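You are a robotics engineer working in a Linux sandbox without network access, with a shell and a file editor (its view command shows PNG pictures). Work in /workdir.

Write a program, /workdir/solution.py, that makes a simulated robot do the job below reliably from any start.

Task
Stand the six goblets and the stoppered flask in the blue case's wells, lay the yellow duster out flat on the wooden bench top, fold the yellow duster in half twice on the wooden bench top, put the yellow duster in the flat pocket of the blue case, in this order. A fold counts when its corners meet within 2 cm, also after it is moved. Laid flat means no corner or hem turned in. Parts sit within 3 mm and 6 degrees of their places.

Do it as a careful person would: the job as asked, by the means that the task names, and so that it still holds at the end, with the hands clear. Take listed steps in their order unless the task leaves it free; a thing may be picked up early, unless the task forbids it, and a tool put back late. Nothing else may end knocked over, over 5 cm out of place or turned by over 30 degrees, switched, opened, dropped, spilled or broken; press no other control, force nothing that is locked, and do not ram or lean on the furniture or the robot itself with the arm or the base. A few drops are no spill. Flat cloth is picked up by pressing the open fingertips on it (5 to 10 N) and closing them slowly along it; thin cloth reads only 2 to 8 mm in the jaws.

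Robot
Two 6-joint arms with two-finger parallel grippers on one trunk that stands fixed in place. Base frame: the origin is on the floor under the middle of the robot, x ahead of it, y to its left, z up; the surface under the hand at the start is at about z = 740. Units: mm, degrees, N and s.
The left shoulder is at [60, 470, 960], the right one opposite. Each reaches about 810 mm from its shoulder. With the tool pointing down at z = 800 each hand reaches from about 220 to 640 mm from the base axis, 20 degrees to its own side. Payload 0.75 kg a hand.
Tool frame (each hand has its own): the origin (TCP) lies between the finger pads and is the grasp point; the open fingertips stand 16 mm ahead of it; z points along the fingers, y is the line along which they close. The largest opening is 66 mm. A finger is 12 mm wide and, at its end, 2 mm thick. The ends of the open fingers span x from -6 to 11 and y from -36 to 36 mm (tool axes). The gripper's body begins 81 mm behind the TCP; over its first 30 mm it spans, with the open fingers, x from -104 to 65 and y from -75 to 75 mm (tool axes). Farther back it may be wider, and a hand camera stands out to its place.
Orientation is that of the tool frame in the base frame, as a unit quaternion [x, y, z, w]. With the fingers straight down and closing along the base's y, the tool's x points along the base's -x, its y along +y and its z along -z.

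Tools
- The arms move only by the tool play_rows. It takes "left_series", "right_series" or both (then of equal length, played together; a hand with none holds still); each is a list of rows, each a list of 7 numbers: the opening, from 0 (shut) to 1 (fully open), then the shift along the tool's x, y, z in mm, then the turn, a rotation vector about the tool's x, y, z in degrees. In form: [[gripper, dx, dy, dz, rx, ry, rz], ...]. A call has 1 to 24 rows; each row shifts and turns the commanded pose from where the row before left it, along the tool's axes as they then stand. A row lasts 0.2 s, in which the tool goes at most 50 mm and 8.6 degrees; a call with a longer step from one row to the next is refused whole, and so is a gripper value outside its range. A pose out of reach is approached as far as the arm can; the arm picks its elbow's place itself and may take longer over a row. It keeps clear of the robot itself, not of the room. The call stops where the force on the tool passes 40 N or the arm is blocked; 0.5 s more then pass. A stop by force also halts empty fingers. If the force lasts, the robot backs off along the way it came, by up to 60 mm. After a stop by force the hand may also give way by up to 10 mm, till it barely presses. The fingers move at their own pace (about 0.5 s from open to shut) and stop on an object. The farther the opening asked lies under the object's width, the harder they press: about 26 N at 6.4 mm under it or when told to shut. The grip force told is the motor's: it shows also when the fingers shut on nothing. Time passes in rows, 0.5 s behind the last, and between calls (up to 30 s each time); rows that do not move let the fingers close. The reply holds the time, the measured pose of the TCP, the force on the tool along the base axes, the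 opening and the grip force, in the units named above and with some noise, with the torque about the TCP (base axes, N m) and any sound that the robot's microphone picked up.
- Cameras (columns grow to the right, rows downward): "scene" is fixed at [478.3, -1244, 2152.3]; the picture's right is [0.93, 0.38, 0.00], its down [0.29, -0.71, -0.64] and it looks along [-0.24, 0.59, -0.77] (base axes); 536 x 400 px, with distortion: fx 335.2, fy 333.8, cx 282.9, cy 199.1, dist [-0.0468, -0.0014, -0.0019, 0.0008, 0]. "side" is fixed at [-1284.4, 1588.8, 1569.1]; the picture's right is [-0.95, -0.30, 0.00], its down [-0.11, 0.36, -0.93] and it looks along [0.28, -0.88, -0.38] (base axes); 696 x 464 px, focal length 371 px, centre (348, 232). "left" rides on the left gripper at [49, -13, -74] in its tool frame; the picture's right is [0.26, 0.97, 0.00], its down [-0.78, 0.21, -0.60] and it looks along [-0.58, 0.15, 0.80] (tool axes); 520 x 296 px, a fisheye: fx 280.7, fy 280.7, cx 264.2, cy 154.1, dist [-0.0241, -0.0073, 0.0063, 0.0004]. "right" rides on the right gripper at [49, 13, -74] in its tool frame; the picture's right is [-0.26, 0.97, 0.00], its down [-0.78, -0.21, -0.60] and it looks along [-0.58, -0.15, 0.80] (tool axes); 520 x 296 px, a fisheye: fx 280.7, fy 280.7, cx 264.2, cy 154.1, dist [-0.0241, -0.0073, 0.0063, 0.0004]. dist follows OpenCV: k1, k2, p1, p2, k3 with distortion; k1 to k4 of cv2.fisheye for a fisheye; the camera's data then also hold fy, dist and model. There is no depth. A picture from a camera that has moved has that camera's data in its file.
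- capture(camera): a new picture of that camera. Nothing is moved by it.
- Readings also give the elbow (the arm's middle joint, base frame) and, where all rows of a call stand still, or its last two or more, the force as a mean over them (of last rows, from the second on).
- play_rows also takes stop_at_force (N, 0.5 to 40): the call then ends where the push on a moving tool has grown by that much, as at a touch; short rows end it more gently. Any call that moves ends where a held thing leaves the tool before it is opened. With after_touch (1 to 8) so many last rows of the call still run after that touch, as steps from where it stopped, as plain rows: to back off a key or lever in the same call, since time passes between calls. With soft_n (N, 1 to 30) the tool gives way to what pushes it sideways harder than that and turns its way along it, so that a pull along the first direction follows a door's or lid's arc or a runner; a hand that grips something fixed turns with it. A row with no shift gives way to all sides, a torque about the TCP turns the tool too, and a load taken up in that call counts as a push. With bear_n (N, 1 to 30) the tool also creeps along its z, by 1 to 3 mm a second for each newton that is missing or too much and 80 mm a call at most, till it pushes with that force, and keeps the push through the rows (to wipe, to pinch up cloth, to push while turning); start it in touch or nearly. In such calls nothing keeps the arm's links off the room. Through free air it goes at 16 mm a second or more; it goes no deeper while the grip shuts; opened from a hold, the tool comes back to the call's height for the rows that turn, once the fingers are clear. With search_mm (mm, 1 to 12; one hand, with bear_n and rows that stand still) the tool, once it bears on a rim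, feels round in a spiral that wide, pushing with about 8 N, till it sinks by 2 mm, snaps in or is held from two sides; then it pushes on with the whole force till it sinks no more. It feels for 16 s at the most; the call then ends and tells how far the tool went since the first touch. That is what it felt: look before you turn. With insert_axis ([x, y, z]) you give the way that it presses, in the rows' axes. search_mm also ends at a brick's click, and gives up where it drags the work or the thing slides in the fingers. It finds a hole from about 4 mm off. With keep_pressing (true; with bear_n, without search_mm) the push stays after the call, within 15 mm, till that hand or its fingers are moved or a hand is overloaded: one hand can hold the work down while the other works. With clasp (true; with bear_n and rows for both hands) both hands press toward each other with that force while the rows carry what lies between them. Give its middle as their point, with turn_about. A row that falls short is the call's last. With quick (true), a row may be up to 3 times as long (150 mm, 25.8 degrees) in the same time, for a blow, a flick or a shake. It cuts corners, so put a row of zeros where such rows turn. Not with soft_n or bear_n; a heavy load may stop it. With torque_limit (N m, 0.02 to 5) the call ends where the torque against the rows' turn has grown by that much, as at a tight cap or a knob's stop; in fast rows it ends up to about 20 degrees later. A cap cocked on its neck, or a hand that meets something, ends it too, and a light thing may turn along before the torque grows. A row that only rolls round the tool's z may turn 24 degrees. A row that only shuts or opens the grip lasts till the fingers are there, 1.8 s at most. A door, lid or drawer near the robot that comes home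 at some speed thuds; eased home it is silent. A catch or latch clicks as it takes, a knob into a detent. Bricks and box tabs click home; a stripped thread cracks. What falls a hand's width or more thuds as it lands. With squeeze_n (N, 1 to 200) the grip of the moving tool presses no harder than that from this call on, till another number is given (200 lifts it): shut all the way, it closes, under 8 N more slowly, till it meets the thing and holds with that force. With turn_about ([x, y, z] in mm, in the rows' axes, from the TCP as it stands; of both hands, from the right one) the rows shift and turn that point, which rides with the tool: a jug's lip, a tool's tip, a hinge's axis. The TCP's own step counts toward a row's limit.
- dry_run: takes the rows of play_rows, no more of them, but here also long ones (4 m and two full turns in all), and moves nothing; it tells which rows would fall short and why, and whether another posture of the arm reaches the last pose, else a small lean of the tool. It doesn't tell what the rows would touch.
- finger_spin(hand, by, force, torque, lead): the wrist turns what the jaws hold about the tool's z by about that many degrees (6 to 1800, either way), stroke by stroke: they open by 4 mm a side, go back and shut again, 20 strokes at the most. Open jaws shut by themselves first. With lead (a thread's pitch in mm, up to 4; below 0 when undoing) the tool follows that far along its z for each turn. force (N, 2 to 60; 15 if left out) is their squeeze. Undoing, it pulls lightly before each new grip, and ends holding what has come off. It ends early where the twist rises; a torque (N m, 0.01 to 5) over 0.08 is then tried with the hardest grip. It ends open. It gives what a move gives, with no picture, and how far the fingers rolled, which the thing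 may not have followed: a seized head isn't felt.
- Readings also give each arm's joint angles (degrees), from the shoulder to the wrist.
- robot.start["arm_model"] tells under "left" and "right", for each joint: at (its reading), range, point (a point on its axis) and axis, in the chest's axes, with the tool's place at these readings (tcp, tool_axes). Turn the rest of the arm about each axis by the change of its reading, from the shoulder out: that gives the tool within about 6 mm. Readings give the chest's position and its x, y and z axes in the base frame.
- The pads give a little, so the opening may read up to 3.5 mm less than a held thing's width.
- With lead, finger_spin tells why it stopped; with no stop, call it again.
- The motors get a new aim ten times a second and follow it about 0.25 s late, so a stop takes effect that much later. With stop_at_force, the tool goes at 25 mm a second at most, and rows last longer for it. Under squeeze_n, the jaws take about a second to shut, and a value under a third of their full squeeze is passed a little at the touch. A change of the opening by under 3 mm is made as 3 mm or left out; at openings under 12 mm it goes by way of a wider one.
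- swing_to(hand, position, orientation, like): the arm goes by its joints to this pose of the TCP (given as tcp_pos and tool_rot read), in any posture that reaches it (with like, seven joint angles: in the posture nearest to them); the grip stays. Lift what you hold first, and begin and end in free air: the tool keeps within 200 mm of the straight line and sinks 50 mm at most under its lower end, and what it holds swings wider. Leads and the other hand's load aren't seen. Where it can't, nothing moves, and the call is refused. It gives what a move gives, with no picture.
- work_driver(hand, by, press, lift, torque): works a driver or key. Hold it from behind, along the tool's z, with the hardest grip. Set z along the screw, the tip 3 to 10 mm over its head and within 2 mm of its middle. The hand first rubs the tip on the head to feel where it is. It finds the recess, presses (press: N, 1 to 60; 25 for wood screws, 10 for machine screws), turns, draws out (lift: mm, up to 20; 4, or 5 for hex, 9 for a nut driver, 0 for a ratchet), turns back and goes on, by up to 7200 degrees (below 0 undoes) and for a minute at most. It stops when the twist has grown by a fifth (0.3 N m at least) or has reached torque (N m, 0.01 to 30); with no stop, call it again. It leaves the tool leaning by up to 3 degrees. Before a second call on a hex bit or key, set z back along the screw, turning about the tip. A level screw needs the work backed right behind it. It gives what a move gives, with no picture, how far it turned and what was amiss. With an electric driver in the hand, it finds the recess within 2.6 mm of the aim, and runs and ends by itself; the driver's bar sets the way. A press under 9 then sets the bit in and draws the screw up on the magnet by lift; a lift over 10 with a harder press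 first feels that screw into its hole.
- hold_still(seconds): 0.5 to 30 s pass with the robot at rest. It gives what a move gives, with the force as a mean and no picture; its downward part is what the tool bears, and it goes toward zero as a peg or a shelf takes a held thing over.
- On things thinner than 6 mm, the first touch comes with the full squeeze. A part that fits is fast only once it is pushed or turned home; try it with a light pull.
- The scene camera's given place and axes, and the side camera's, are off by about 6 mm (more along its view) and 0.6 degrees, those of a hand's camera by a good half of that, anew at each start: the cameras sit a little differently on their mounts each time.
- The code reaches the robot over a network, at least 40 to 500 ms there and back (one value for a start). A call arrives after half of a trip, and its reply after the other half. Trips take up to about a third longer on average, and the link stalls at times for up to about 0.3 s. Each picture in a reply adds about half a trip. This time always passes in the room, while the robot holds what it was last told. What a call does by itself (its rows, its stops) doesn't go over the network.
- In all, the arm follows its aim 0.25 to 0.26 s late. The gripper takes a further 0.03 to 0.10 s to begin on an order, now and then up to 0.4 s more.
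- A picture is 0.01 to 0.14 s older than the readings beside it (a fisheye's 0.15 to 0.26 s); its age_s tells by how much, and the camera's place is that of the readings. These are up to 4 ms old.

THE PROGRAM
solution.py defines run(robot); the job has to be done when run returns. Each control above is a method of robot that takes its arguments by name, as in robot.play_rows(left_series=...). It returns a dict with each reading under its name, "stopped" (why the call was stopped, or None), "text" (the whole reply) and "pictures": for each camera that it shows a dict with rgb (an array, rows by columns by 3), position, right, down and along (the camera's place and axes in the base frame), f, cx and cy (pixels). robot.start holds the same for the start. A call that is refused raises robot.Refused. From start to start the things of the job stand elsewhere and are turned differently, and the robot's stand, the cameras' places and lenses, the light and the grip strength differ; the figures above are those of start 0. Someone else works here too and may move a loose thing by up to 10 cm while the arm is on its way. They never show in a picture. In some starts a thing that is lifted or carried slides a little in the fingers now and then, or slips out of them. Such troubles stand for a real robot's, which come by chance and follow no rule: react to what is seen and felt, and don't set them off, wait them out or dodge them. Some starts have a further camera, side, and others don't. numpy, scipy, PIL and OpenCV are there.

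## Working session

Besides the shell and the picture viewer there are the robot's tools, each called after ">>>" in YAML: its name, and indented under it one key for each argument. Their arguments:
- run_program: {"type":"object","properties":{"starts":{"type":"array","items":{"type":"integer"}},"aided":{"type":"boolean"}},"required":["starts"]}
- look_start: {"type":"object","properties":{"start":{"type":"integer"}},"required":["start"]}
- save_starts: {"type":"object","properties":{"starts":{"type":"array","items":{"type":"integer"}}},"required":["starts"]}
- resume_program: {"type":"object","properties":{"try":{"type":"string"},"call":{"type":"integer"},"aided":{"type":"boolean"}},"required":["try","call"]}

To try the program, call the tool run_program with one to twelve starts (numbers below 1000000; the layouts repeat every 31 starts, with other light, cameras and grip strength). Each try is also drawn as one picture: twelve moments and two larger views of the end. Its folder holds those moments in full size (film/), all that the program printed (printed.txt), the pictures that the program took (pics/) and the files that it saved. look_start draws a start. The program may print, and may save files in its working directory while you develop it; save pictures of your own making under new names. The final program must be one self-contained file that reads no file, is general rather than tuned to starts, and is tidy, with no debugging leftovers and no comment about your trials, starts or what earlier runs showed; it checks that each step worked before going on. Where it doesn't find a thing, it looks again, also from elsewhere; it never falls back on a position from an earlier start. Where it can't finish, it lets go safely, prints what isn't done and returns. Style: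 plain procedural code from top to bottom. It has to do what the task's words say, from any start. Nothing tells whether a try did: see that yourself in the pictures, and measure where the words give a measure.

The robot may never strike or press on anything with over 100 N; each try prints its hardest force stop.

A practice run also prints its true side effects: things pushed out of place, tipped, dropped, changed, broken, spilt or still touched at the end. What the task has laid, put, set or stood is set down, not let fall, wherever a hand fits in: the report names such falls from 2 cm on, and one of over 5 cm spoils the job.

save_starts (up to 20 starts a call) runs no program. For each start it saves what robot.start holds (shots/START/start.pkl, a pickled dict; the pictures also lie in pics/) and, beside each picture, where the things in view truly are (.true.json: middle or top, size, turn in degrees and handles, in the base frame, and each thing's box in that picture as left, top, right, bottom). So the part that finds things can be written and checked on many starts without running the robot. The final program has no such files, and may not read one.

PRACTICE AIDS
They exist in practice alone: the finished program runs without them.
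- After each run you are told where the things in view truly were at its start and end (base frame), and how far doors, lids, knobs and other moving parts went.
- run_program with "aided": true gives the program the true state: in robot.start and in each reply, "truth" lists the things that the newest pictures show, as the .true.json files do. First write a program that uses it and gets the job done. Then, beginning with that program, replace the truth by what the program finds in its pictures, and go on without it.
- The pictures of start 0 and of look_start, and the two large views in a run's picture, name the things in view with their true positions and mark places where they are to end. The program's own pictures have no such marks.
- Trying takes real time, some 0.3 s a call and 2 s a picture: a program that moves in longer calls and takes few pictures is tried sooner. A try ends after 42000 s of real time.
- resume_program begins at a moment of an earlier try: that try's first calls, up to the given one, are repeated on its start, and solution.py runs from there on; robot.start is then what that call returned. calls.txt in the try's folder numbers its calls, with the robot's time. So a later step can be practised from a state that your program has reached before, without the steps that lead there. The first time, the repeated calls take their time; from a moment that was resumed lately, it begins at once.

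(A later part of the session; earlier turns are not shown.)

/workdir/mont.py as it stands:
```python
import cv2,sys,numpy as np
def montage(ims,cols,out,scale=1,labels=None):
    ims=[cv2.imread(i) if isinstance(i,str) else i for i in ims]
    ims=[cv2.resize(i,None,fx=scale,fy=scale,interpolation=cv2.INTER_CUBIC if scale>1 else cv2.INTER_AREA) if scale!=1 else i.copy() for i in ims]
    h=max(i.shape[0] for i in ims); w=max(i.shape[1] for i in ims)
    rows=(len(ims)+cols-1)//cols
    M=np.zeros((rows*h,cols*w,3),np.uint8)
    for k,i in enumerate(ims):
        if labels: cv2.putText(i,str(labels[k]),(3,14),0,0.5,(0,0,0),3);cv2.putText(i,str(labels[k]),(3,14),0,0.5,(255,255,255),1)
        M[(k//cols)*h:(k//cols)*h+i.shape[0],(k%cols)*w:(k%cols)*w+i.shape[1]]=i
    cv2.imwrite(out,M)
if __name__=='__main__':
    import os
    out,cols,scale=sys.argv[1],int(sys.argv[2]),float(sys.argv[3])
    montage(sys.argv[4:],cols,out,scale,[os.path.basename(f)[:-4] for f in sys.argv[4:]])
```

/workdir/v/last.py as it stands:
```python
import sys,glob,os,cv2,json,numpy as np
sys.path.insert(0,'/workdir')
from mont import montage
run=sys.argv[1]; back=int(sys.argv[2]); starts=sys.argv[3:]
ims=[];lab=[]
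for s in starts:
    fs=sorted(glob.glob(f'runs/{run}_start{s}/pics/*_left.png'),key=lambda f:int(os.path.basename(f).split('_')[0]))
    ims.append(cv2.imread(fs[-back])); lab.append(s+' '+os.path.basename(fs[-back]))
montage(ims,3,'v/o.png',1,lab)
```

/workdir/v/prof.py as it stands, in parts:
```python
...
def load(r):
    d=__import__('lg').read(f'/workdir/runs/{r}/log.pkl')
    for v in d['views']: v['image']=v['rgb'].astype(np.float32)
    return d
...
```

View /workdir/v/o.png

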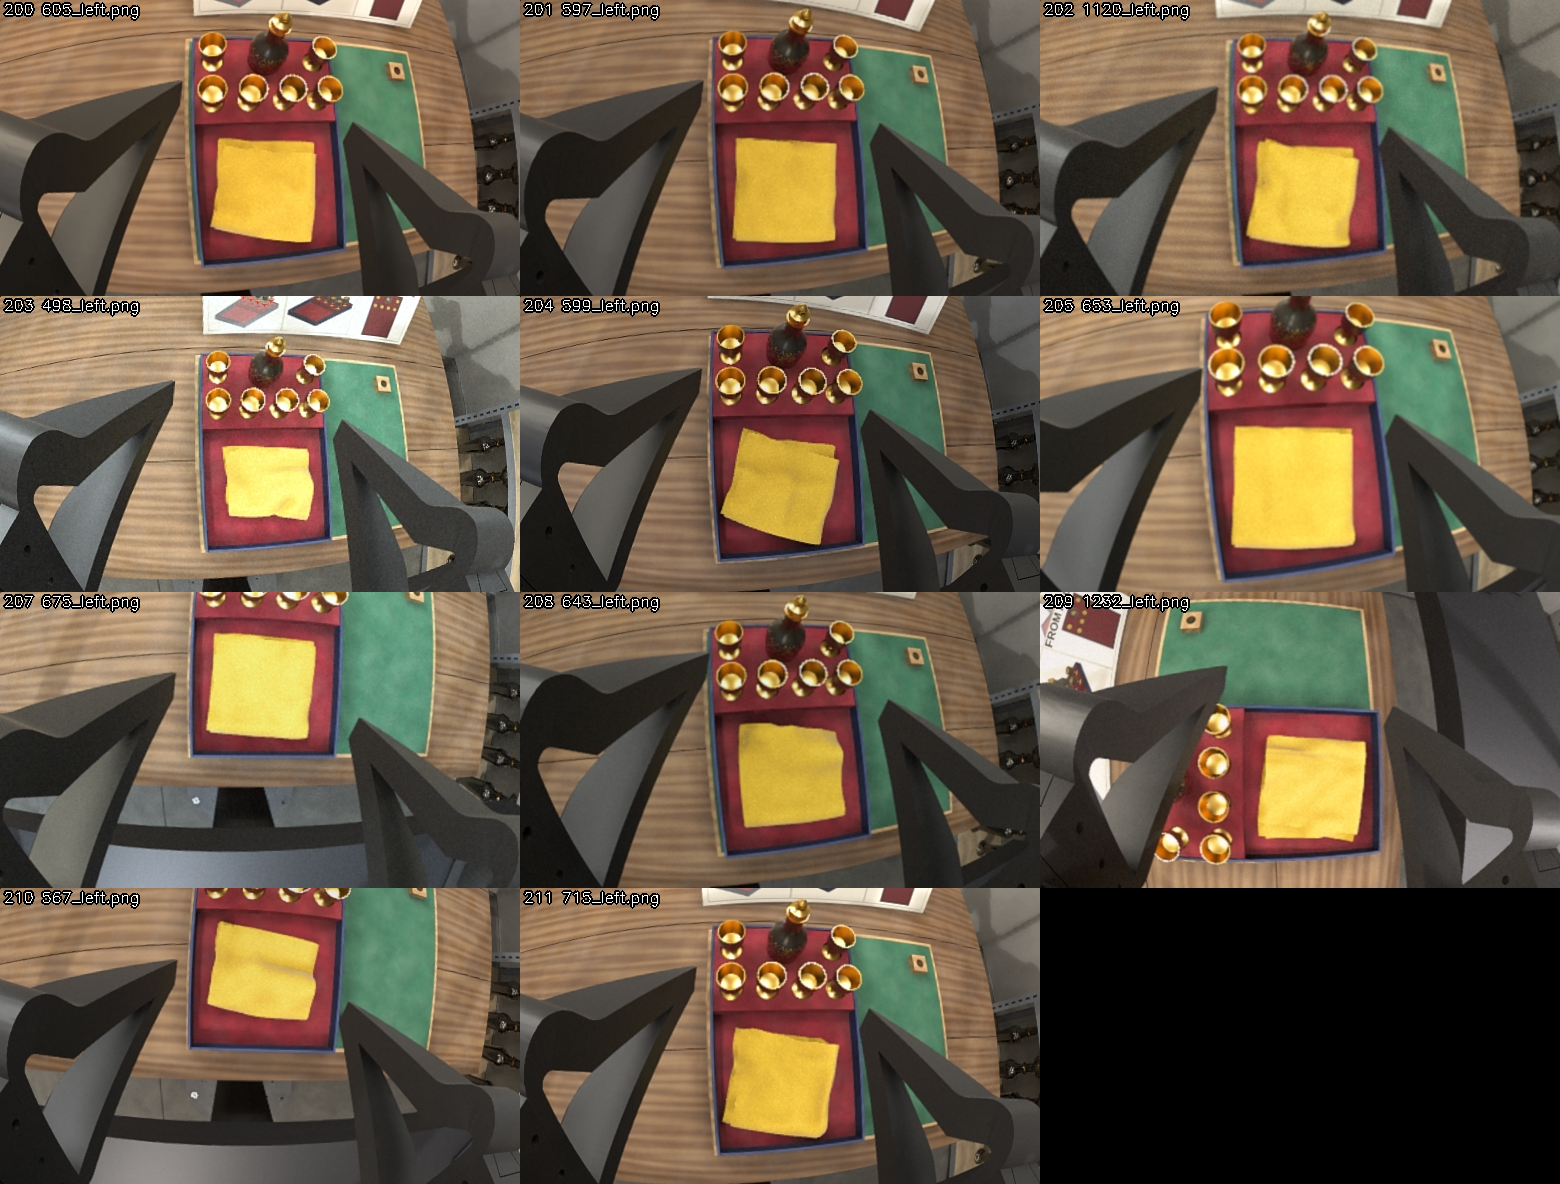

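```bash
cd /workdir && cat > v/top.py <<'E'
# top.py RUN_startS:N[,N..] ... : bird's-eye crops round the yellow patch of the N-th last left pictures
import sys,glob,os,cv2,json,numpy as np
sys.path.insert(0,'/workdir')
from mont import montage
def proj(j,P):
    R=np.array([j['right'],j['down'],j['along']]); c=(P-np.array(j['position']))@R.T
    r=np.hypot(c[...,0],c[...,1]); th=np.arctan2(r,c[...,2]); k=j['dist']
    d=th*(1+k[0]*th**2+k[1]*th**4+k[2]*th**6+k[3]*th**8)/np.maximum(r,1e-9)
    return (c[...,0]*d*j['f']+j['cx']).astype(np.float32),(c[...,1]*d*j['fy']+j['cy']).astype(np.float32)
def crop(f,half=110,px=1.6):
    im=cv2.imread(f); j=json.load(open(f[:-3]+'json'))
    def warp(x0,y0,h,s,z):
        x,y=np.meshgrid(np.arange(x0+h,x0-h,-1/s),np.arange(y0+h,y0-h,-1/s),indexing='ij')
        u,v=proj(j,np.stack([x,y,z+0*x],-1)); return cv2.remap(im,u,v,cv2.INTER_CUBIC),x,y
    w,x,y=warp(450,250,520,0.4,745)
    b,g,r=[w[...,i].astype(float) for i in range(3)]
    m=((g>1.6*b)&(g>110)&(g>0.7*r)&(r>g)).astype(np.uint8)
    m=cv2.morphologyEx(m,cv2.MORPH_OPEN,np.ones((13,13)))
    if not m.any(): return warp(400,300,half,px,745)[0]
    x0,y0=x[m>0].mean(),y[m>0].mean()
    return warp(x0,y0,half,px,760 if y0<40 else 744)[0]
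if __name__=='__main__':
    ims=[];lab=[];cols=0
    for a in sys.argv[2:]:
        run,ns=a.split(':'); ns=ns.split(','); cols=max(cols,len(ns))
        fs=sorted(glob.glob(f'runs/{run}/pics/*_left.png'),key=lambda f:int(os.path.basename(f).split('_')[0]))
        for n in ns:
            h=float(sys.argv[1]); ims.append(crop(fs[-int(n)],h,130/h)); lab.append(run[-3:]+' '+os.path.basename(fs[-int(n)])[:-9])
    montage(ims,min(cols,6),'v/o.png',1,lab)
E
python3 v/top.py 110 101_start208:6,5,4,3,2,1 101_start209:6,5,4,3,2,1 101_start211:6,5,4,3,2,1  101_start210:6,5,4,3,2,1; ls runs/101_start206/pics/*.png | tail -32 | xargs -n1 basename | tr '\n' ' '
```

```text
247_right.png 250_right.png 253_right.png 256_right.png 266_right.png 268_right.png 270_right.png 272_right.png 275_right.png 279_right.png 282_right.png 291_right.png 293_right.png 296_right.png 298_right.png 301_right.png 304_right.png 307_right.png 318_right.png 320_right.png 322_right.png 324_right.png 328_right.png 331_right.png 334_right.png 343_right.png 345_right.png 348_right.png 350_right.png 353_right.png 356_right.png 359_right.png 
```

View /workdir/v/o.png

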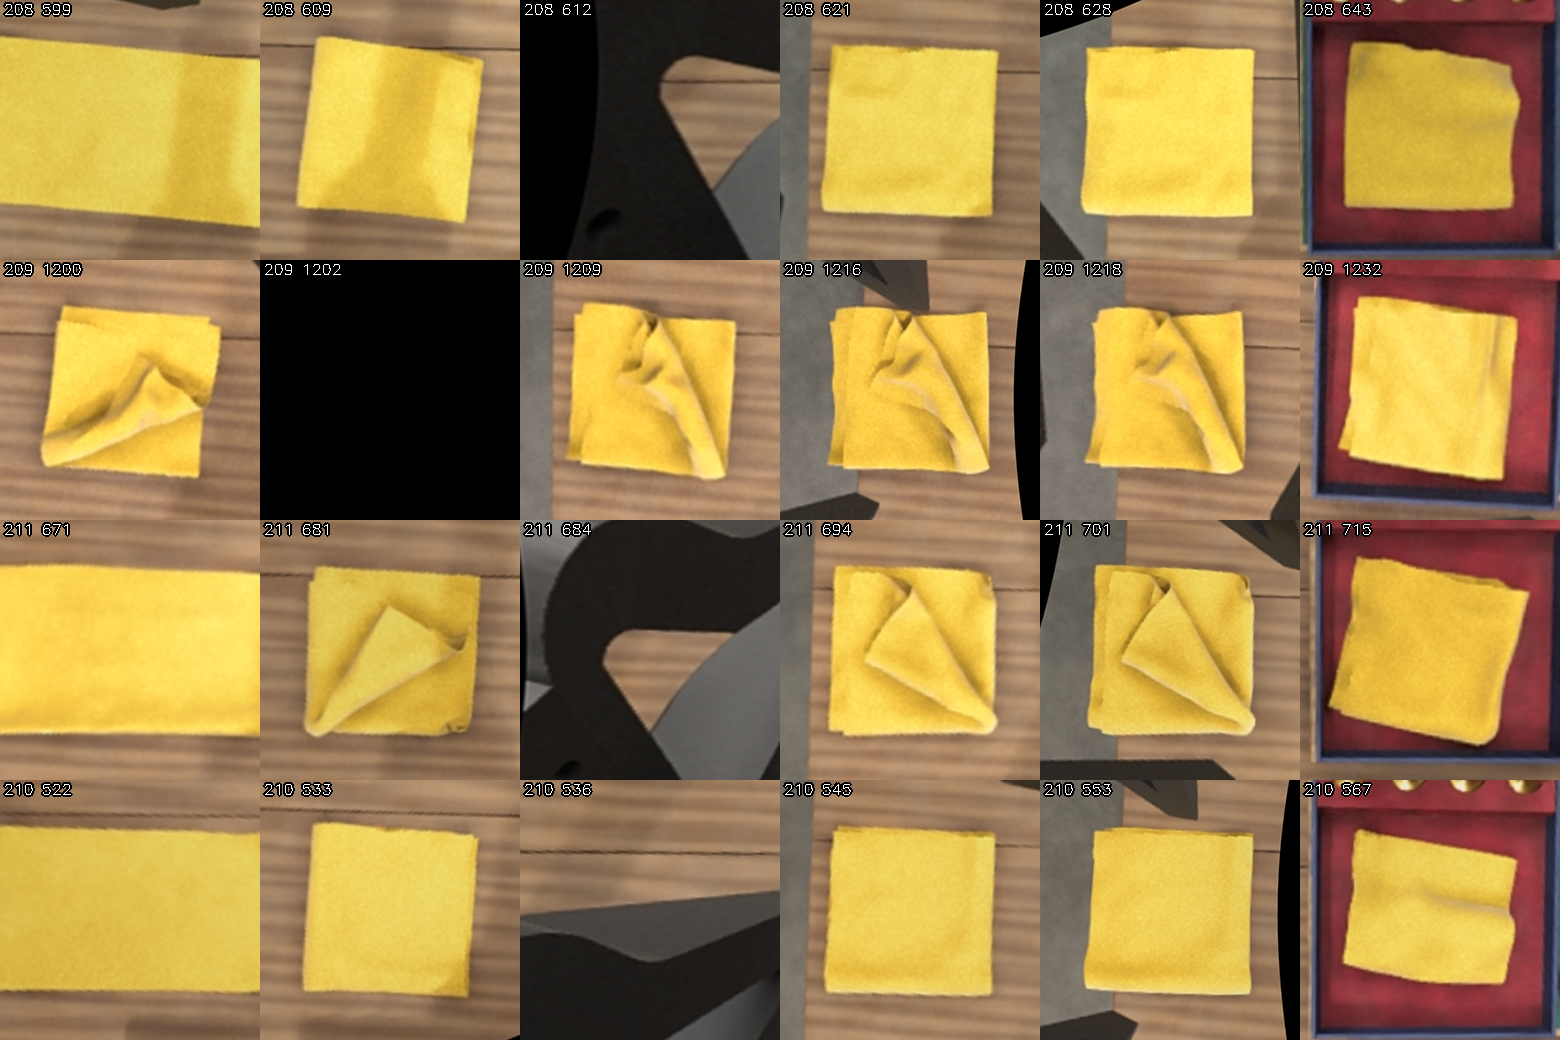

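```bash
cd /workdir && sed -n 215,490p src/h_set.py
```

```text
            travel(at, WORLD["rods"])
            play({"right": still_rows("right", 1)})
            views.append(snap("right"))
            views[-1]["tag"] = "plug" if tilts is not FROM_ABOVE else "close"  #DEV
            follow_case(views[-1], 0.3)
    return views


def examine(kind, T, things):
    """Look closely for a thing that may lie at T; returns it in a list if it is there."""
    views = close_views(middle_of(kind, T), 190, FROM_ABOVE)
    leave_out(views, things)
    found, merit = fit_stray(views, kind, carry(T, SEEN_AT[kind] * UP)) if views else (None, 0)
    for view in views: view["things"] = [dict(kind=kind, T=found)] * (found is not None); view["others"] = things  #DEV
    if merit > (0.24 if kind == "flask" else 0.3):
        return [dict(kind=kind, T=found, share=1.0, examined=True)]
    WORLD["misses"].append(middle_of(kind, T))
    return []


def check_stopper(things):
    """If the stopper may be in the flask, look closely from the side at how it sits; returns the things anew."""
    flask = next((thing["T"] for thing in things if thing.get("place") == FLASK_WELL), None)
    others = [thing for thing in things if thing.get("place") != "mouth"]
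    if flask is None or "stopper" not in missing_from(others) and "mouth" not in WORLD["seated"]:
        return things
    if WORLD.get("plugged") and len(others) < len(things):
        return others + WORLD["plugged"]
    WORLD["rods"] += rods_of([dict(kind="stopper", T=flask @ PLUGGED)])
    found = found_in_mouth(close_views(carry(flask, 105 * UP), 150, FROM_THE_SIDE), flask)
    WORLD["plugged"] = [thing for thing in found if thing["home"]]
    return [thing for thing in others if thing["kind"] != "stopper" or not found] + found


def survey_set(spots=SET_VIEWS, sought=("goblet",)):
    """Look over case and board, and closely wherever a missing thing of the sought kinds may lie; returns all found."""
    views = []
    for frame, x, y, yaw, distance in spots:
        T = viewpoint(carry(WORLD[frame], [x, y, RIM]), yaw, distance)
        ARM["right"]["grip"] = FULL
        if views:
            go("right", T, rest=2)
        else:
            travel(T, WORLD.get("rods") or rods_about([]))
        views.append(snap("right"))
        views[-1]["tag"] = "set"  #DEV
        if len(views) == 1:
            refind_case(views[0])
        else:
            follow_case(views[-1], 0.3)
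    things = find_set(views)
    WORLD["rods"] = rods_about(things)
    things = check_stopper(things)
    for kind in set(sought) & set(missing_from(things)):
        for T in find_strays(views, kind)[:3]:
            if kind in missing_from(things) and room_for(middle_of(kind, T)[None], WORLD["rods"]) > 0:
                things = things + examine(kind, T, things)
                WORLD["rods"] = rods_about(things)
    for view in views: view["things"] = things  #DEV
    return things


def look_closely(thing, planned, at, others):
    """Look at a thing from just before the pose `at`; returns its pose, or None if it is not there."""
    kind = thing["kind"]
    ARM["right"]["grip"] = opening_for(thing, planned)
    travel(backed_off(at), rods_about(others + [thing]))
    play({"right": still_rows("right", 1)})
    if thing.get("place") == "mouth":
        return thing["T"]
    view = snap("right")
    eye = view["T"][:3, 3]
    leave_out([view], [other for other in others if length(other["T"][:3, 3] - eye) < length(thing["T"][:3, 3] - eye)])
    T, share = fit_thing([view], kind, thing["T"], (5, 5, 1, 0.5, 0.5, 0.5) if on_end(thing["T"]) else LOOSE, 6.0)
    if kind == "stopper" and "place" not in thing or kind == "goblet" and not on_end(thing["T"]):
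        anew = fit_resting([view], kind, carry(thing["T"], SEEN_AT[kind] * UP), 7.0)
        T, share = anew if anew[1] > share + (0.2 if thing.get("examined") else 0.08) else (T, share + 0.08)
    if "place" in thing:
        T, share = max((T, share), fit_thing([view], kind, thing["T"], (4, 4, 3, 8, 8, 1), 6.0), key=lambda fit: fit[1])
    dev_print("take", kind, T is not None and gap(T, thing["T"]).round(1), round(share, 2)); view["things"] = [dict(kind=kind, T=T)] * (T is not None); view["tag"] = "take"  #DEV
    return tidied(T) if share > (0.2 if kind == "flask" and thing.get("examined") else 0.4) else None


def take(kind, T, at, planned):
    """Close the fingers at `at` on the thing at T; returns the pose of the tool in its frame, or None."""
    why = move("right", at, speed=12, rest=1)
    if length(gap(tool("right"), at)[:3]) > 1.5 and not why:
        why = move("right", at, rest=1)
    dev_print(" at", gap(tool("right"), at).round(1))  #DEV
    if why or length(gap(tool("right"), at)[:3]) > 5:
        return None
    held = inverse(tool("right")) @ T
    held[1, 3] -= carry(held, hold_of(kind, planned)[0][0] * UP)[1]
    set_grip("right", 0)
    dev_print(" shut", ARM["right"]["width"], gap(tool("right"), at).round(1))  #DEV
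    grip = inverse(held)
    return pose([0, 0, 0], turn(2, heading(planned[:2, 1]) - heading(grip[:2, 1]))) @ grip if holding() else None


def holding():
    return ARM["right"]["width"] > 12


def firmly_held(load):
    """Whether the held thing lies well on the pads, so that the fingers can press it down."""
    heights, pad = HOLDS[load["kind"]][:2]
    return length(carry(load["grip"], np.array(pad, float)) - heights[0] * UP) < 6 and load["grip"][2, 2] < -0.55


def see_held(load, others):
    """Look at the held thing and note how it lies in the fingers now; returns the picture, or None if it does not show."""
    view, kind = snap("right"), load["kind"]
    hand = view["T"] @ inverse(mount("right"))
    held = hand @ inverse(load["grip"])

    def fit(guess, spread):
        T, share = fit_thing([view], kind, guess, spread, 5.0)
        return T, share * min(len(edges_in_view(view, kind, T)[0]) / len(edges_in_view(view, kind, held)[0]), 1)

    T, share = fit(held, (2, 2, 3, 4, 4, 1))
    if share < 0.52:
        heights, pad = hold_of(kind, load["grip"])[:2]
        guesses = [hand @ pose(np.add(pad, (x, 0, z)), turn(1, angle) @ load["grip"][:3, :3].T) @ pose(-heights[0] * UP)
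                   for angle, x, z in product(range(-63, 64, 9), range(-8, 9, 4), range(-16, 29, 4))]
        guesses.sort(key=lambda guess: -find_thing_edges(view, kind, guess, 2.0)[3].sum())
        slid = max((fit(guess, (3, 3, 3, 5, 5, 1)) for guess in guesses[:14]), key=lambda found: found[1])
        dev_print("slid?", round(share, 2), gap(slid[0], held).round(), round(slid[1], 2))  #DEV
        T, share = slid if slid[1] > max(share + 0.18, 0.5) else (T if share > 0.33 else held, share)
    dev_print("held", gap(T, held).round(1), round(share, 2)); view["things"] = [dict(kind=kind, T=T)]; view["tag"] = "held"  #DEV
    load["grip"] = inverse(T) @ hand
    leave_out([view], [dict(kind=kind, T=T)])
    view["hidden"] = thing_shadow(view, others + [dict(kind=kind, T=T)]) | finger_shadow(view)
    return view if share > 0.17 else None


def way_down(goal, grip, way, side):
    """The tool's poses that lead a held thing to its goal, leaning toward `side` on the way."""
    return [pose(goal[:3, 3] - aside * toward(side) + height * UP, spin(lean * toward(side + 90)) @ goal[:3, :3]) @ grip
            for aside, height, lean in way]


def best_side(kind, goal, grip, way, rods):
    """The side toward which a thing leans best; if all is equal, toward the camera."""
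    def merit(side):
        poses = way_down(goal, grip, way, side)[:8:3]
        room = min(min(clearance("right", P, hold_of(kind, grip)[3] - 8, rods), room_for(carry(P @ inverse(grip), skin(kind)), rods))
                   for P in poses)
        return min(room, 10) + min(ease(P) for P in poses) + 2 * toward(side) @ (goal @ grip)[:3, 0]
    return max(range(0, 360, 15), key=merit)


def goal_in_view(view, goal, others):
    """Where a goal in a well or in the flask's mouth lies for the arm, as a picture from above it shows."""
    if goal[2, 3] > RIM:
        flask = next(other["T"] for other in others if other["kind"] == "flask")
        T, share = fit_thing([view], "flask", flask, (2, 2, 1, 0.5, 0.5, 0.5), 4.0)
        dev_print(" flask", gap(T, flask).round(1), round(share, 2)); view["things"].append(dict(kind="flask", T=T))  #DEV
        return carry(T, PLUGGED[:3, 3]) if share > 0.3 else goal[:3, 3]
    modelled, case = view["T"], WORLD["case"]
    follow_case(view, 1.0)
    goal[:] = WORLD["case"] @ inverse(case) @ goal
    return carry(modelled @ inverse(view["T"]), goal[:3, 3])


def press_down(T):
    """Press the right hand down toward T, harder step by step, and keep it from wandering aside meanwhile."""
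    arm = ARM["right"]
    aim = joints_for("right", arm["command"], arm["q"])
    for _ in range(10):
        here, places, axes = chain("right", arm["q"])
        above = tool("right")[2, 3] - T[2, 3]
        level = true_joints("right", shifted(T, above * UP), arm["q"])
        if arm["force"][2] > (18 if above < -3 else 27) or length(arm["force"]) > 33 or level is None:
            break
        levers = np.cross(axes, here[:3, 3] - places)[:, 2] / 1000
        aim = aim + 0.7 * (level - arm["q"]) - 3.5 * np.degrees(levers / STIFFNESS)
        rows = rows_between(arm["command"], chain("right", aim)[0], arm["grip"])
        arm["command"] = chain("right", aim)[0]
        if play({"right": rows + still_rows("right", 2)}):
            return
        dev_press(T, aim)  #DEV
    arm["command"], pressing = chain("right", arm["q"])[0], arm["command"]
    play({"right": rows_between(pressing, arm["command"], arm["grip"])})


def bring_over(load, goal, way, rods):
    """Carry the held thing to a little above where its way down begins; returns the side toward which it leans."""
    side = best_side(load["kind"], goal, load["grip"], way, rods)
    first = way_down(goal, load["grip"], way, side)[0]
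    travel(raised("right", first, 22), rods, carry(inverse(load["grip"]), skin(load["kind"])))
    return side


def lower_by_touch():
    """Lower the right hand till what it holds bears on something, and let go."""
    anchor("right")
    height = support(tip_of("right")) + 10 - tip_of("right")[2]
    move("right", raised("right", tool("right"), height), speed=8, stop_at_force=12)
    set_grip("right", np.clip(ARM["right"]["width"] + 14, 46, FULL))


def put_down(load, goal, place, others):
    """Bring the held thing to its goal and let go of it there; it stays in the hand if it will not go down."""
    kind, rods = load["kind"], rods_about(others)
    way, offsets = WAYS_IN[kind] if place else STRAIGHT, [(0, 0, 0), (0, 0, 0), (-1.5, 0, 0)]
    drift = 1.3 * (place == "mouth") * toward(bearing("right", goal[:3, 3]))     # of the hand, on a straight way down
    side = bring_over(load, goal, way, rods)
    for _ in range(9):
        if not holding() or not offsets:
            return
        grip, view = load["grip"], see_held(load, others)
        if view is None:
            return
        spot = goal_in_view(view, goal, others) if place else goal[:3, 3]
        poses = way_down(pose(spot - drift + turn(2, side) @ offsets[0], goal[:3, :3]), load["grip"], way, side)
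        if length(gap(grip, load["grip"])[3:]) > 8 or joint_path("right", poses) is None:
            _, leave = best_turn(goal, load["grip"], ANY_TURN, hold_of(kind, grip)[3], rods)
            if leave is None:
                return
            goal = leave @ inverse(load["grip"])
            side = bring_over(load, goal, way, rods)
            continue
        if length(gap(tool("right"), poses[0])[:3]) > 12:
            move("right", poses[0], speed=12, rest=1)
            continue
        dev_print(" side", side, "aim", (spot - goal[:3, 3]).round(1), offsets[0])  #DEV
        why = trace("right", poses, rest=1)
        miss = (tool("right") @ inverse(load["grip"]))[:3, 3] - spot
        if place == "mouth" and 8 < miss[2] < 16 and not why:     # it bears on the lip, and may slide in from there
            dev_print(" lip down", miss @ turn(2, side))  #DEV
            why = trace("right", [shifted(poses[-1], 4 * UP - share * miss * (1, 1, 0)) for share in (0, 0.15, 0.3)], rest=1)
        above = (tool("right") @ inverse(load["grip"]))[2, 3] - spot[2]
        dev_print(" down", ((tool("right") @ inverse(load["grip"]))[:3, 3] - spot) @ turn(2, side), ARM["right"]["force"], ARM["right"]["width"])  #DEV
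        if above < (8 if place == "mouth" else 2.5 if place else 5) and not why:
            if place == "mouth" and firmly_held(load):
                press_down(shifted(poses[-1], 2 * UP + drift))
            WORLD["seated"] += [place] * holding()
            WORLD["rods"] = rods + rods_of([dict(kind=kind, T=goal)])
            load.clear()
            set_grip("right", hold_of(kind, grip)[3])
            return
        if why:
            move("right", raised("right", tool("right"), 12))
            anchor("right")
        move("right", poses[0], speed=8, rest=1)
        offsets = offsets[1:] if above < 15 else []


def press_home(T, goal):
    """Straighten the held stopper where it sits at T in the flask, press it home and let go. A pull might lift the flask."""
    axis = np.cross(T[:3, 2], UP)
    R = spin(np.degrees(np.arcsin(length(axis))) * unit(axis)) @ T[:3, :3]
    straight, home = (pose([*goal[:2, 3], height], R) @ inverse(T) @ tool("right") for height in (T[2, 3], goal[2, 3]))
    if reachable("right", straight) and not move("right", straight, speed=5, rest=1):
        press_down(home)
    WORLD["seated"].append("mouth")
    set_grip("right", HOLDS["stopper"][3])


def set_aside(load, others):
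    """Put a held thing that did not go into its place down on free felt, standing or else lying."""
    for spot in free_places(load["kind"], others):
        _, leave = best_turn(spot, load["grip"], ANY_TURN, hold_of(**load)[3], rods_about(others))
        if leave is not None:
            put_down(load, leave @ inverse(load["grip"]), None, others)
            if load and holding():
                lower_by_touch()
            return load.clear()


def back_off():
    """Draw the right hand out from what it has put down or missed."""
    T = tool("right")
    move("right", backed_off(T) if reachable("right", backed_off(T)) else raised("right", T, 50), speed=14)
```

```bash
cd /workdir && python3 v/top.py 110 101_start200:7,6,5,3,2,1 101_start201:7,6,5,3,2,1 101_start202:7,6,5,3,2,1  101_start203:7,6,5,3,2,1 101_start204:7,6,5,3,2,1 101_start205:7,6,5,3,2,1 101_start207:7,6,5,3,2,1; python3 -c "
import cv2; i=cv2.imread('v/o.png'); cv2.imwrite('v/o.png',cv2.resize(i,None,fx=.75,fy=.75,interpolation=cv2.INTER_AREA))"
```

```text
(no output)
```

View /workdir/v/o.png

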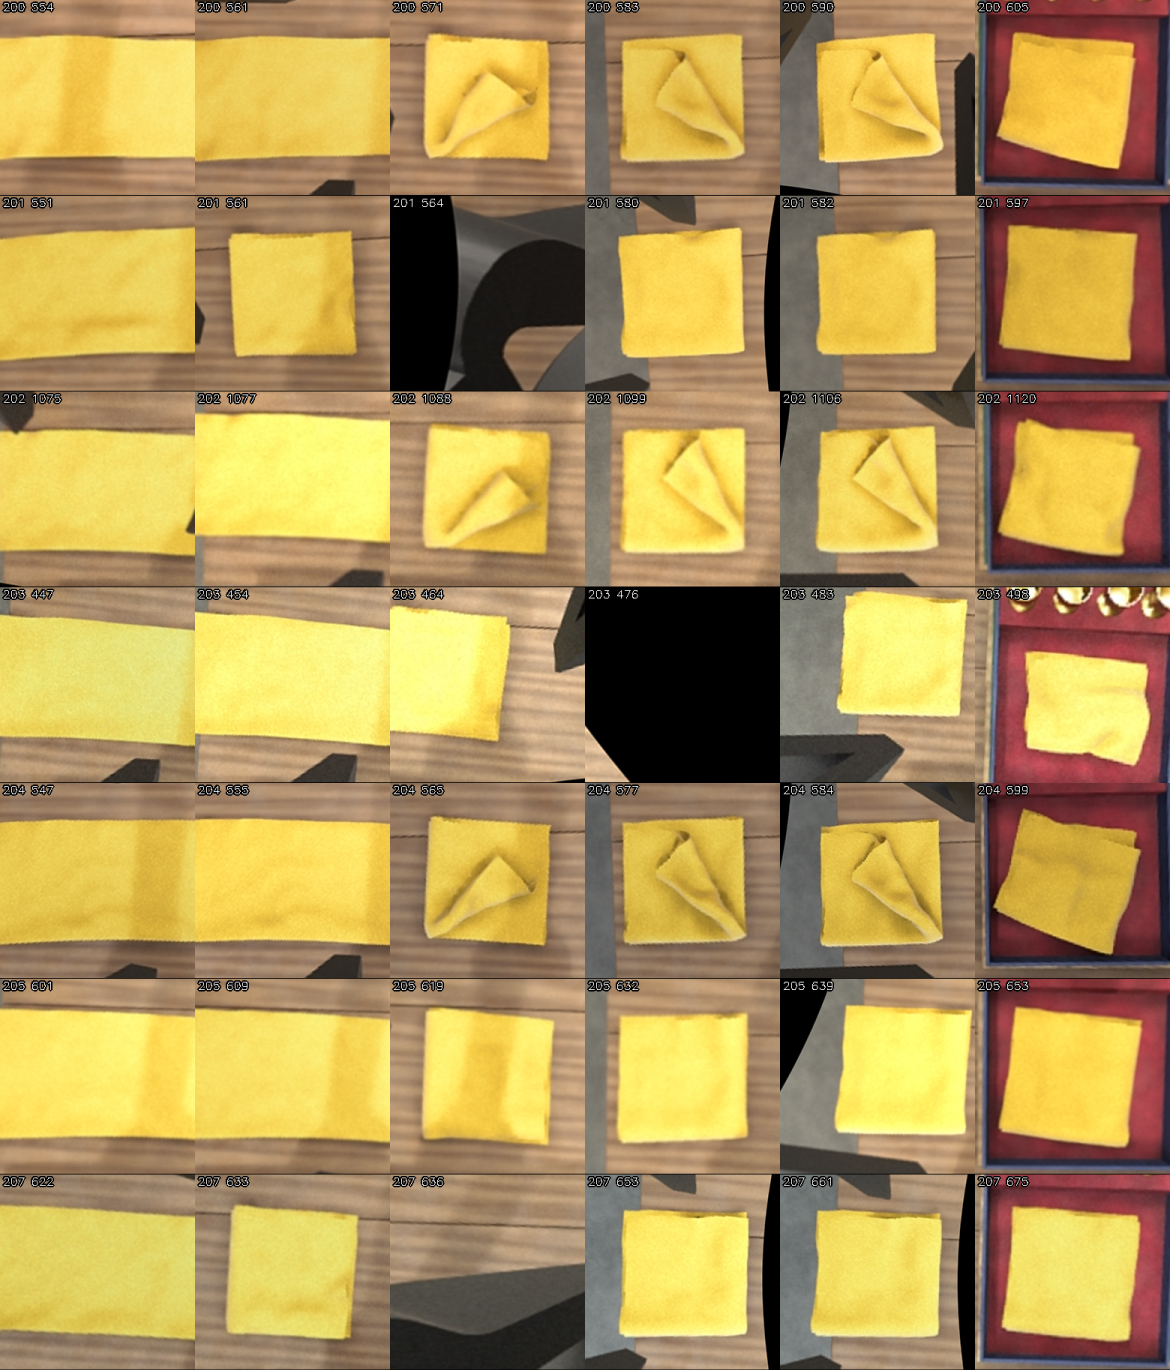

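```bash
cd /workdir; which gcc cc clang g++ tcc rustc go; python3 -c "import numba" 2>&1 | tail -1; python3 -V; python3 -c "import numpy, scipy; print(numpy.__version__, scipy.__version__)"; P=runs/101_start206/pics; ls $P/*.png | tail -48 | head -18 | xargs -n1 basename | tr '\n' ' '; python3 mont.py v/o.png 3 1 $(ls $P/*.png | tail -42 | head -15)
```

```text
ModuleNotFoundError: No module named 'numba'
Python 3.13.15
2.3.5 1.16.1
191_right.png 193_right.png 196_right.png 199_right.png 204_right.png 207_right.png 212_right.png 214_right.png 216_right.png 219_right.png 222_right.png 226_right.png 228_right.png 240_right.png 242_right.png 244_right.png 247_right.png 250_right.png which: no gcc in (/usr/local/sbin:/usr/local/bin:/usr/sbin:/usr/bin:/sbin:/bin)
which: no cc in (/usr/local/sbin:/usr/local/bin:/usr/sbin:/usr/bin:/sbin:/bin)
which: no clang in (/usr/local/sbin:/usr/local/bin:/usr/sbin:/usr/bin:/sbin:/bin)
which: no g++ in (/usr/local/sbin:/usr/local/bin:/usr/sbin:/usr/bin:/sbin:/bin)
which: no tcc in (/usr/local/sbin:/usr/local/bin:/usr/sbin:/usr/bin:/sbin:/bin)
which: no rustc in (/usr/local/sbin:/usr/local/bin:/usr/sbin:/usr/bin:/sbin:/bin)
which: no go in (/usr/local/sbin:/usr/local/bin:/usr/sbin:/usr/bin:/sbin:/bin)
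```

View /workdir/v/o.png

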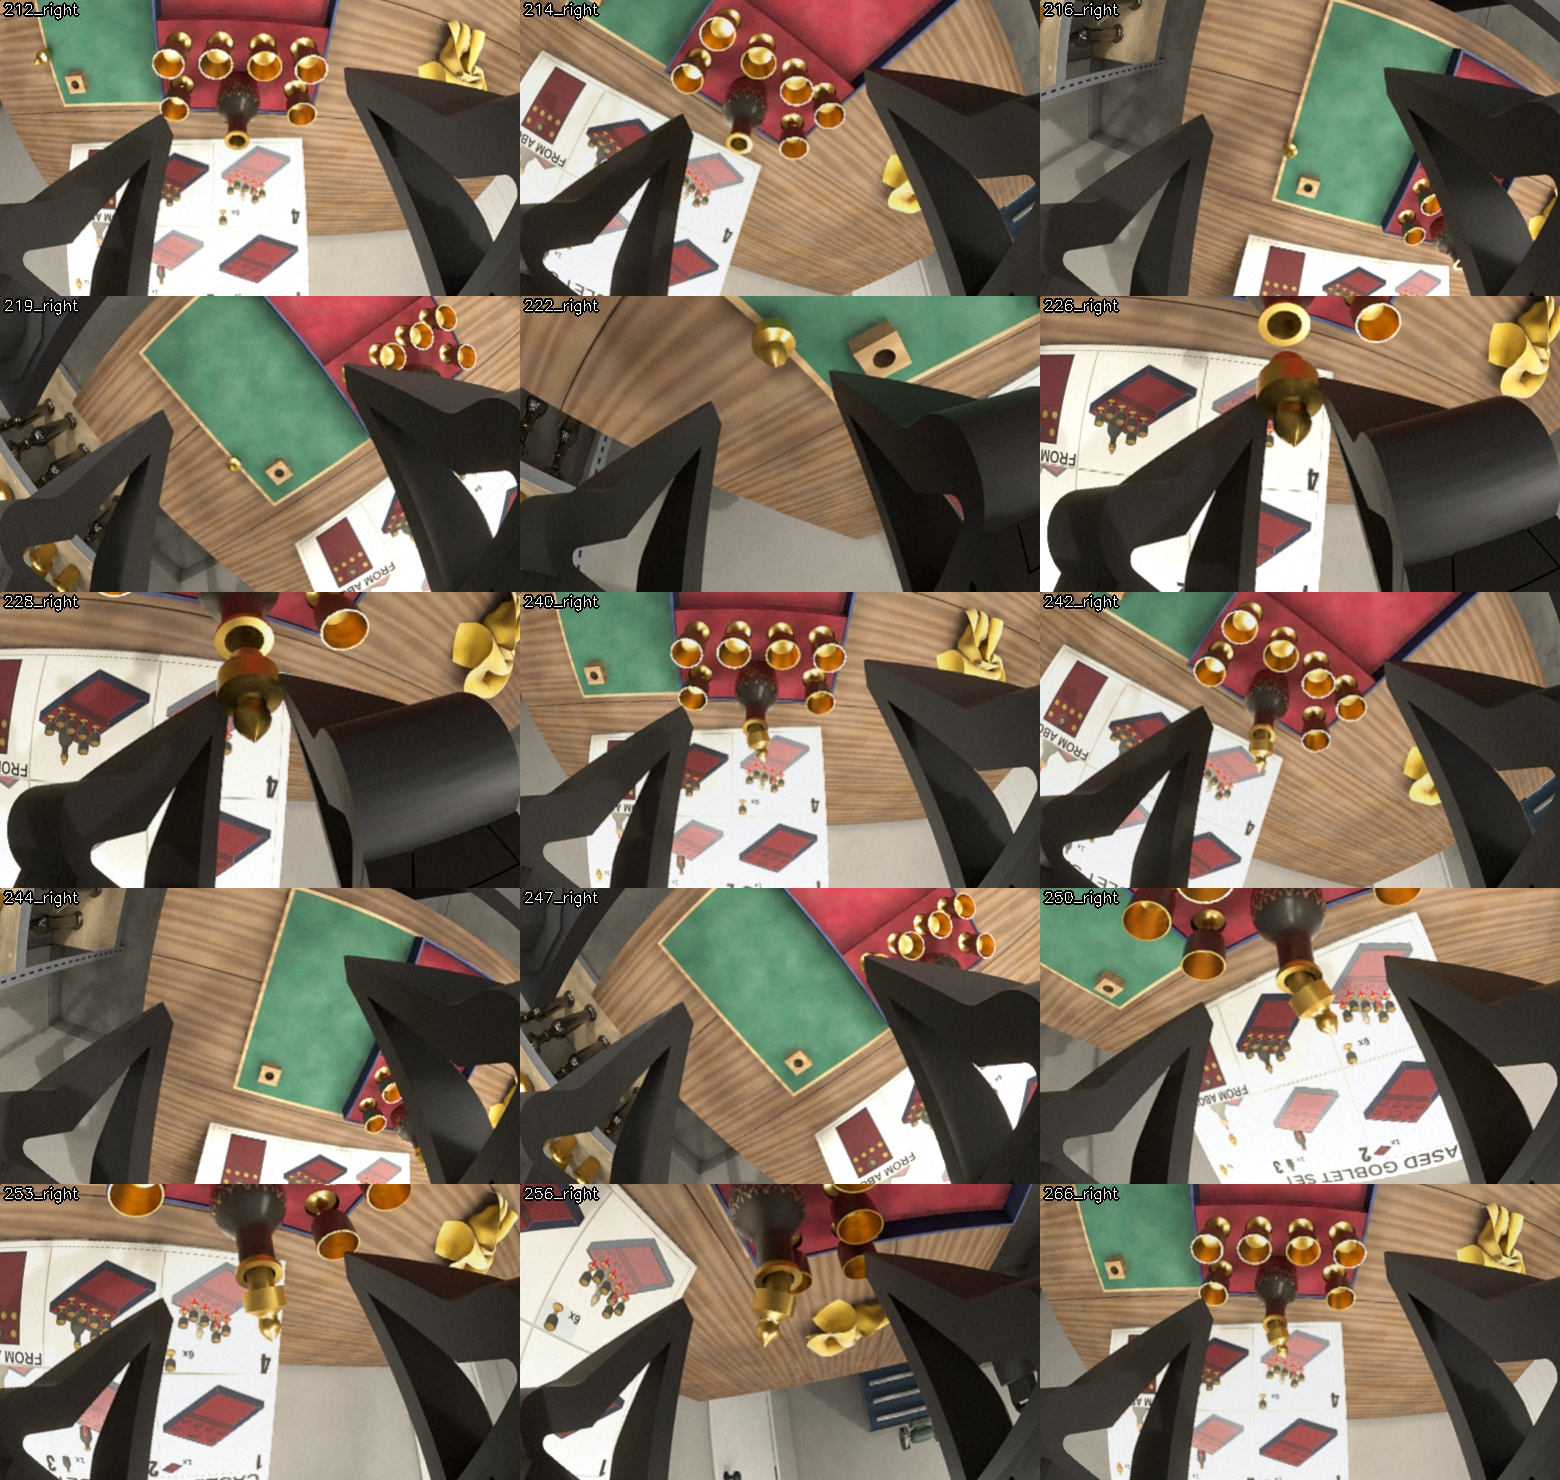

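```bash
cd /workdir && sed -n 196,245p runs/101_start206/calls.txt | cut -c1-230; grep -n "WAYS_IN\b\|^HOLDS\|^STRAIGHT\|^PLUGGED" -A3 src/h_set.py src/g_set_see.py | head -50; cat v/sm.py
```

```text
196 379.7 s play_rows
197 381.1 s play_rows
198 382.5 s play_rows
199 383.4 s play_rows
200 385.1 s play_rows
201 386.9 s play_rows
202 389.1 s play_rows
203 389.3 s capture
204 391.8 s play_rows
205 392.1 s capture
206 394.7 s play_rows
207 394.9 s capture
208 397.8 s play_rows
209 398.0 s capture
210 401.8 s play_rows
211 402.8 s play_rows
212 403.0 s capture
213 405.7 s play_rows
214 406.6 s play_rows
215 406.9 s capture
216 409.6 s play_rows
217 410.5 s play_rows
218 410.7 s capture
219 415.3 s play_rows
220 416.3 s play_rows
221 418.3 s play_rows
222 419.5 s play_rows
223 420.8 s play_rows
224 422.2 s play_rows
225 423.9 s play_rows
226 426.1 s play_rows
227 426.3 s capture
228 428.8 s play_rows
229 429.0 s capture
230 431.7 s play_rows
231 431.9 s capture
232 434.8 s play_rows
233 434.9 s capture
234 438.8 s play_rows
235 439.7 s play_rows
236 439.9 s capture
237 442.6 s play_rows
238 443.6 s play_rows
239 443.8 s capture
240 446.5 s play_rows
241 447.4 s play_rows
242 447.6 s capture
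243 451.7 s play_rows
244 452.6 s play_rows
245 454.6 s play_rows
src/h_set.py:7:HOLDS = dict(goblet=((47, 52), (3, 0, 0), 54, 42), flask=((104,), (3, 0, 2), 50, 38), stopper=((20.5,), (4, 0, 11), 42, 32),
src/h_set.py-8-             neck=((87,), (3, 0, 6), 50, 38), belly=((40,), (3, 0, 4), FULL, FULL))
src/h_set.py-9-RODS = dict(goblet=[(0, 60, 17)], flask=[(0, 66, 25.5), (66, 107, 12.5)], stopper=[(0, 24, 11), (24, 39, 6)])
src/h_set.py-10-# A thing's way down to its place: aside, above, lean. The low edge of its foot enters a well first and finds the wall.
src/h_set.py:11:STRAIGHT = [(0, height, 0) for height in (26, 20, 15, 11, 8, 5, 2, 0, -2)]
src/h_set.py:12:WAYS_IN = dict(
src/h_set.py-13-    goblet=[(4.5, 30, 16), (4.5, 23, 16), (4.5, 17, 16), (4.5, 13, 16), (4.5, 10.5, 16), (3, 9.5, 16), (1, 8.5, 16),
src/h_set.py-14-            (-1, 7, 16), (-1.5, 5, 13), (-1, 3, 9), (-0.5, 1.5, 5), (0, -0.5, 2), (0, -2, 0)],
src/h_set.py-15-    flask=[(4, 30, 9), (4, 23, 9), (4, 17, 9), (4, 13, 9), (4, 10.5, 9), (2.5, 9.5, 9), (1, 9, 9),
--
src/h_set.py:419:    way, offsets = WAYS_IN[kind] if place else STRAIGHT, [(0, 0, 0), (0, 0, 0), (-1.5, 0, 0)]
src/h_set.py-420-    drift = 1.3 * (place == "mouth") * toward(bearing("right", goal[:3, 3]))     # of the hand, on a straight way down
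src/h_set.py-421-    side = bring_over(load, goal, way, rods)
src/h_set.py-422-    for _ in range(9):
--
src/g_set_see.py:353:PLUGGED = pose(95 * UP)          # the stopper's pose in the flask's frame
src/g_set_see.py-354-
src/g_set_see.py-355-
src/g_set_see.py-356-def well_pose(well):
import pickle,re,numpy as np,glob,sys
for f in sorted(sum([glob.glob('/workdir/runs/%s_*/log.txt'%a) for a in sys.argv[1:]],[])):
    r=f.split('/')[-2]
    lines=open(f).read().splitlines(); C=pickle.load(open(f[:-3]+'pkl','rb'))['calls']; cur=None; o=[]
    for l in lines:
        m=re.search(r'take (\w+)',l)
        if m: cur=m.group(1)
        m=re.search(r' side (\d+)',l)
        if m: side=int(m.group(1))
        if cur=='stopper' and ' down ' in l:
            n=int(l[1:].split()[0]); a=np.radians(38)
            def rel(n):
                T={t['name']:np.array(t.get('centre')) for t in C[n-1][4] or []}
                if 'flask stopper' not in T or 'engraved flask' not in T: return None
                d=T['flask stopper']-T['engraved flask']
                return '%d,%d,%d'%(round(d[0]*np.cos(a)+d[1]*np.sin(a)),round(-d[0]*np.sin(a)+d[1]*np.cos(a)),int(d[2]-62))
            v=[float(x) for x in re.findall(r'-?\d+\.?\d*',l.split('down')[1])[:3]]; b=np.radians(side)-a
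            o.append('%s > %s read %d,%d,%d'%(rel(n-1),rel(n),round(v[0]*np.cos(b)-v[1]*np.sin(b)),round(v[0]*np.sin(b)+v[1]*np.cos(b)),round(v[2])))
    if o: print(r[1:].replace('_start',':'),' || '.join(o[:3]))
```

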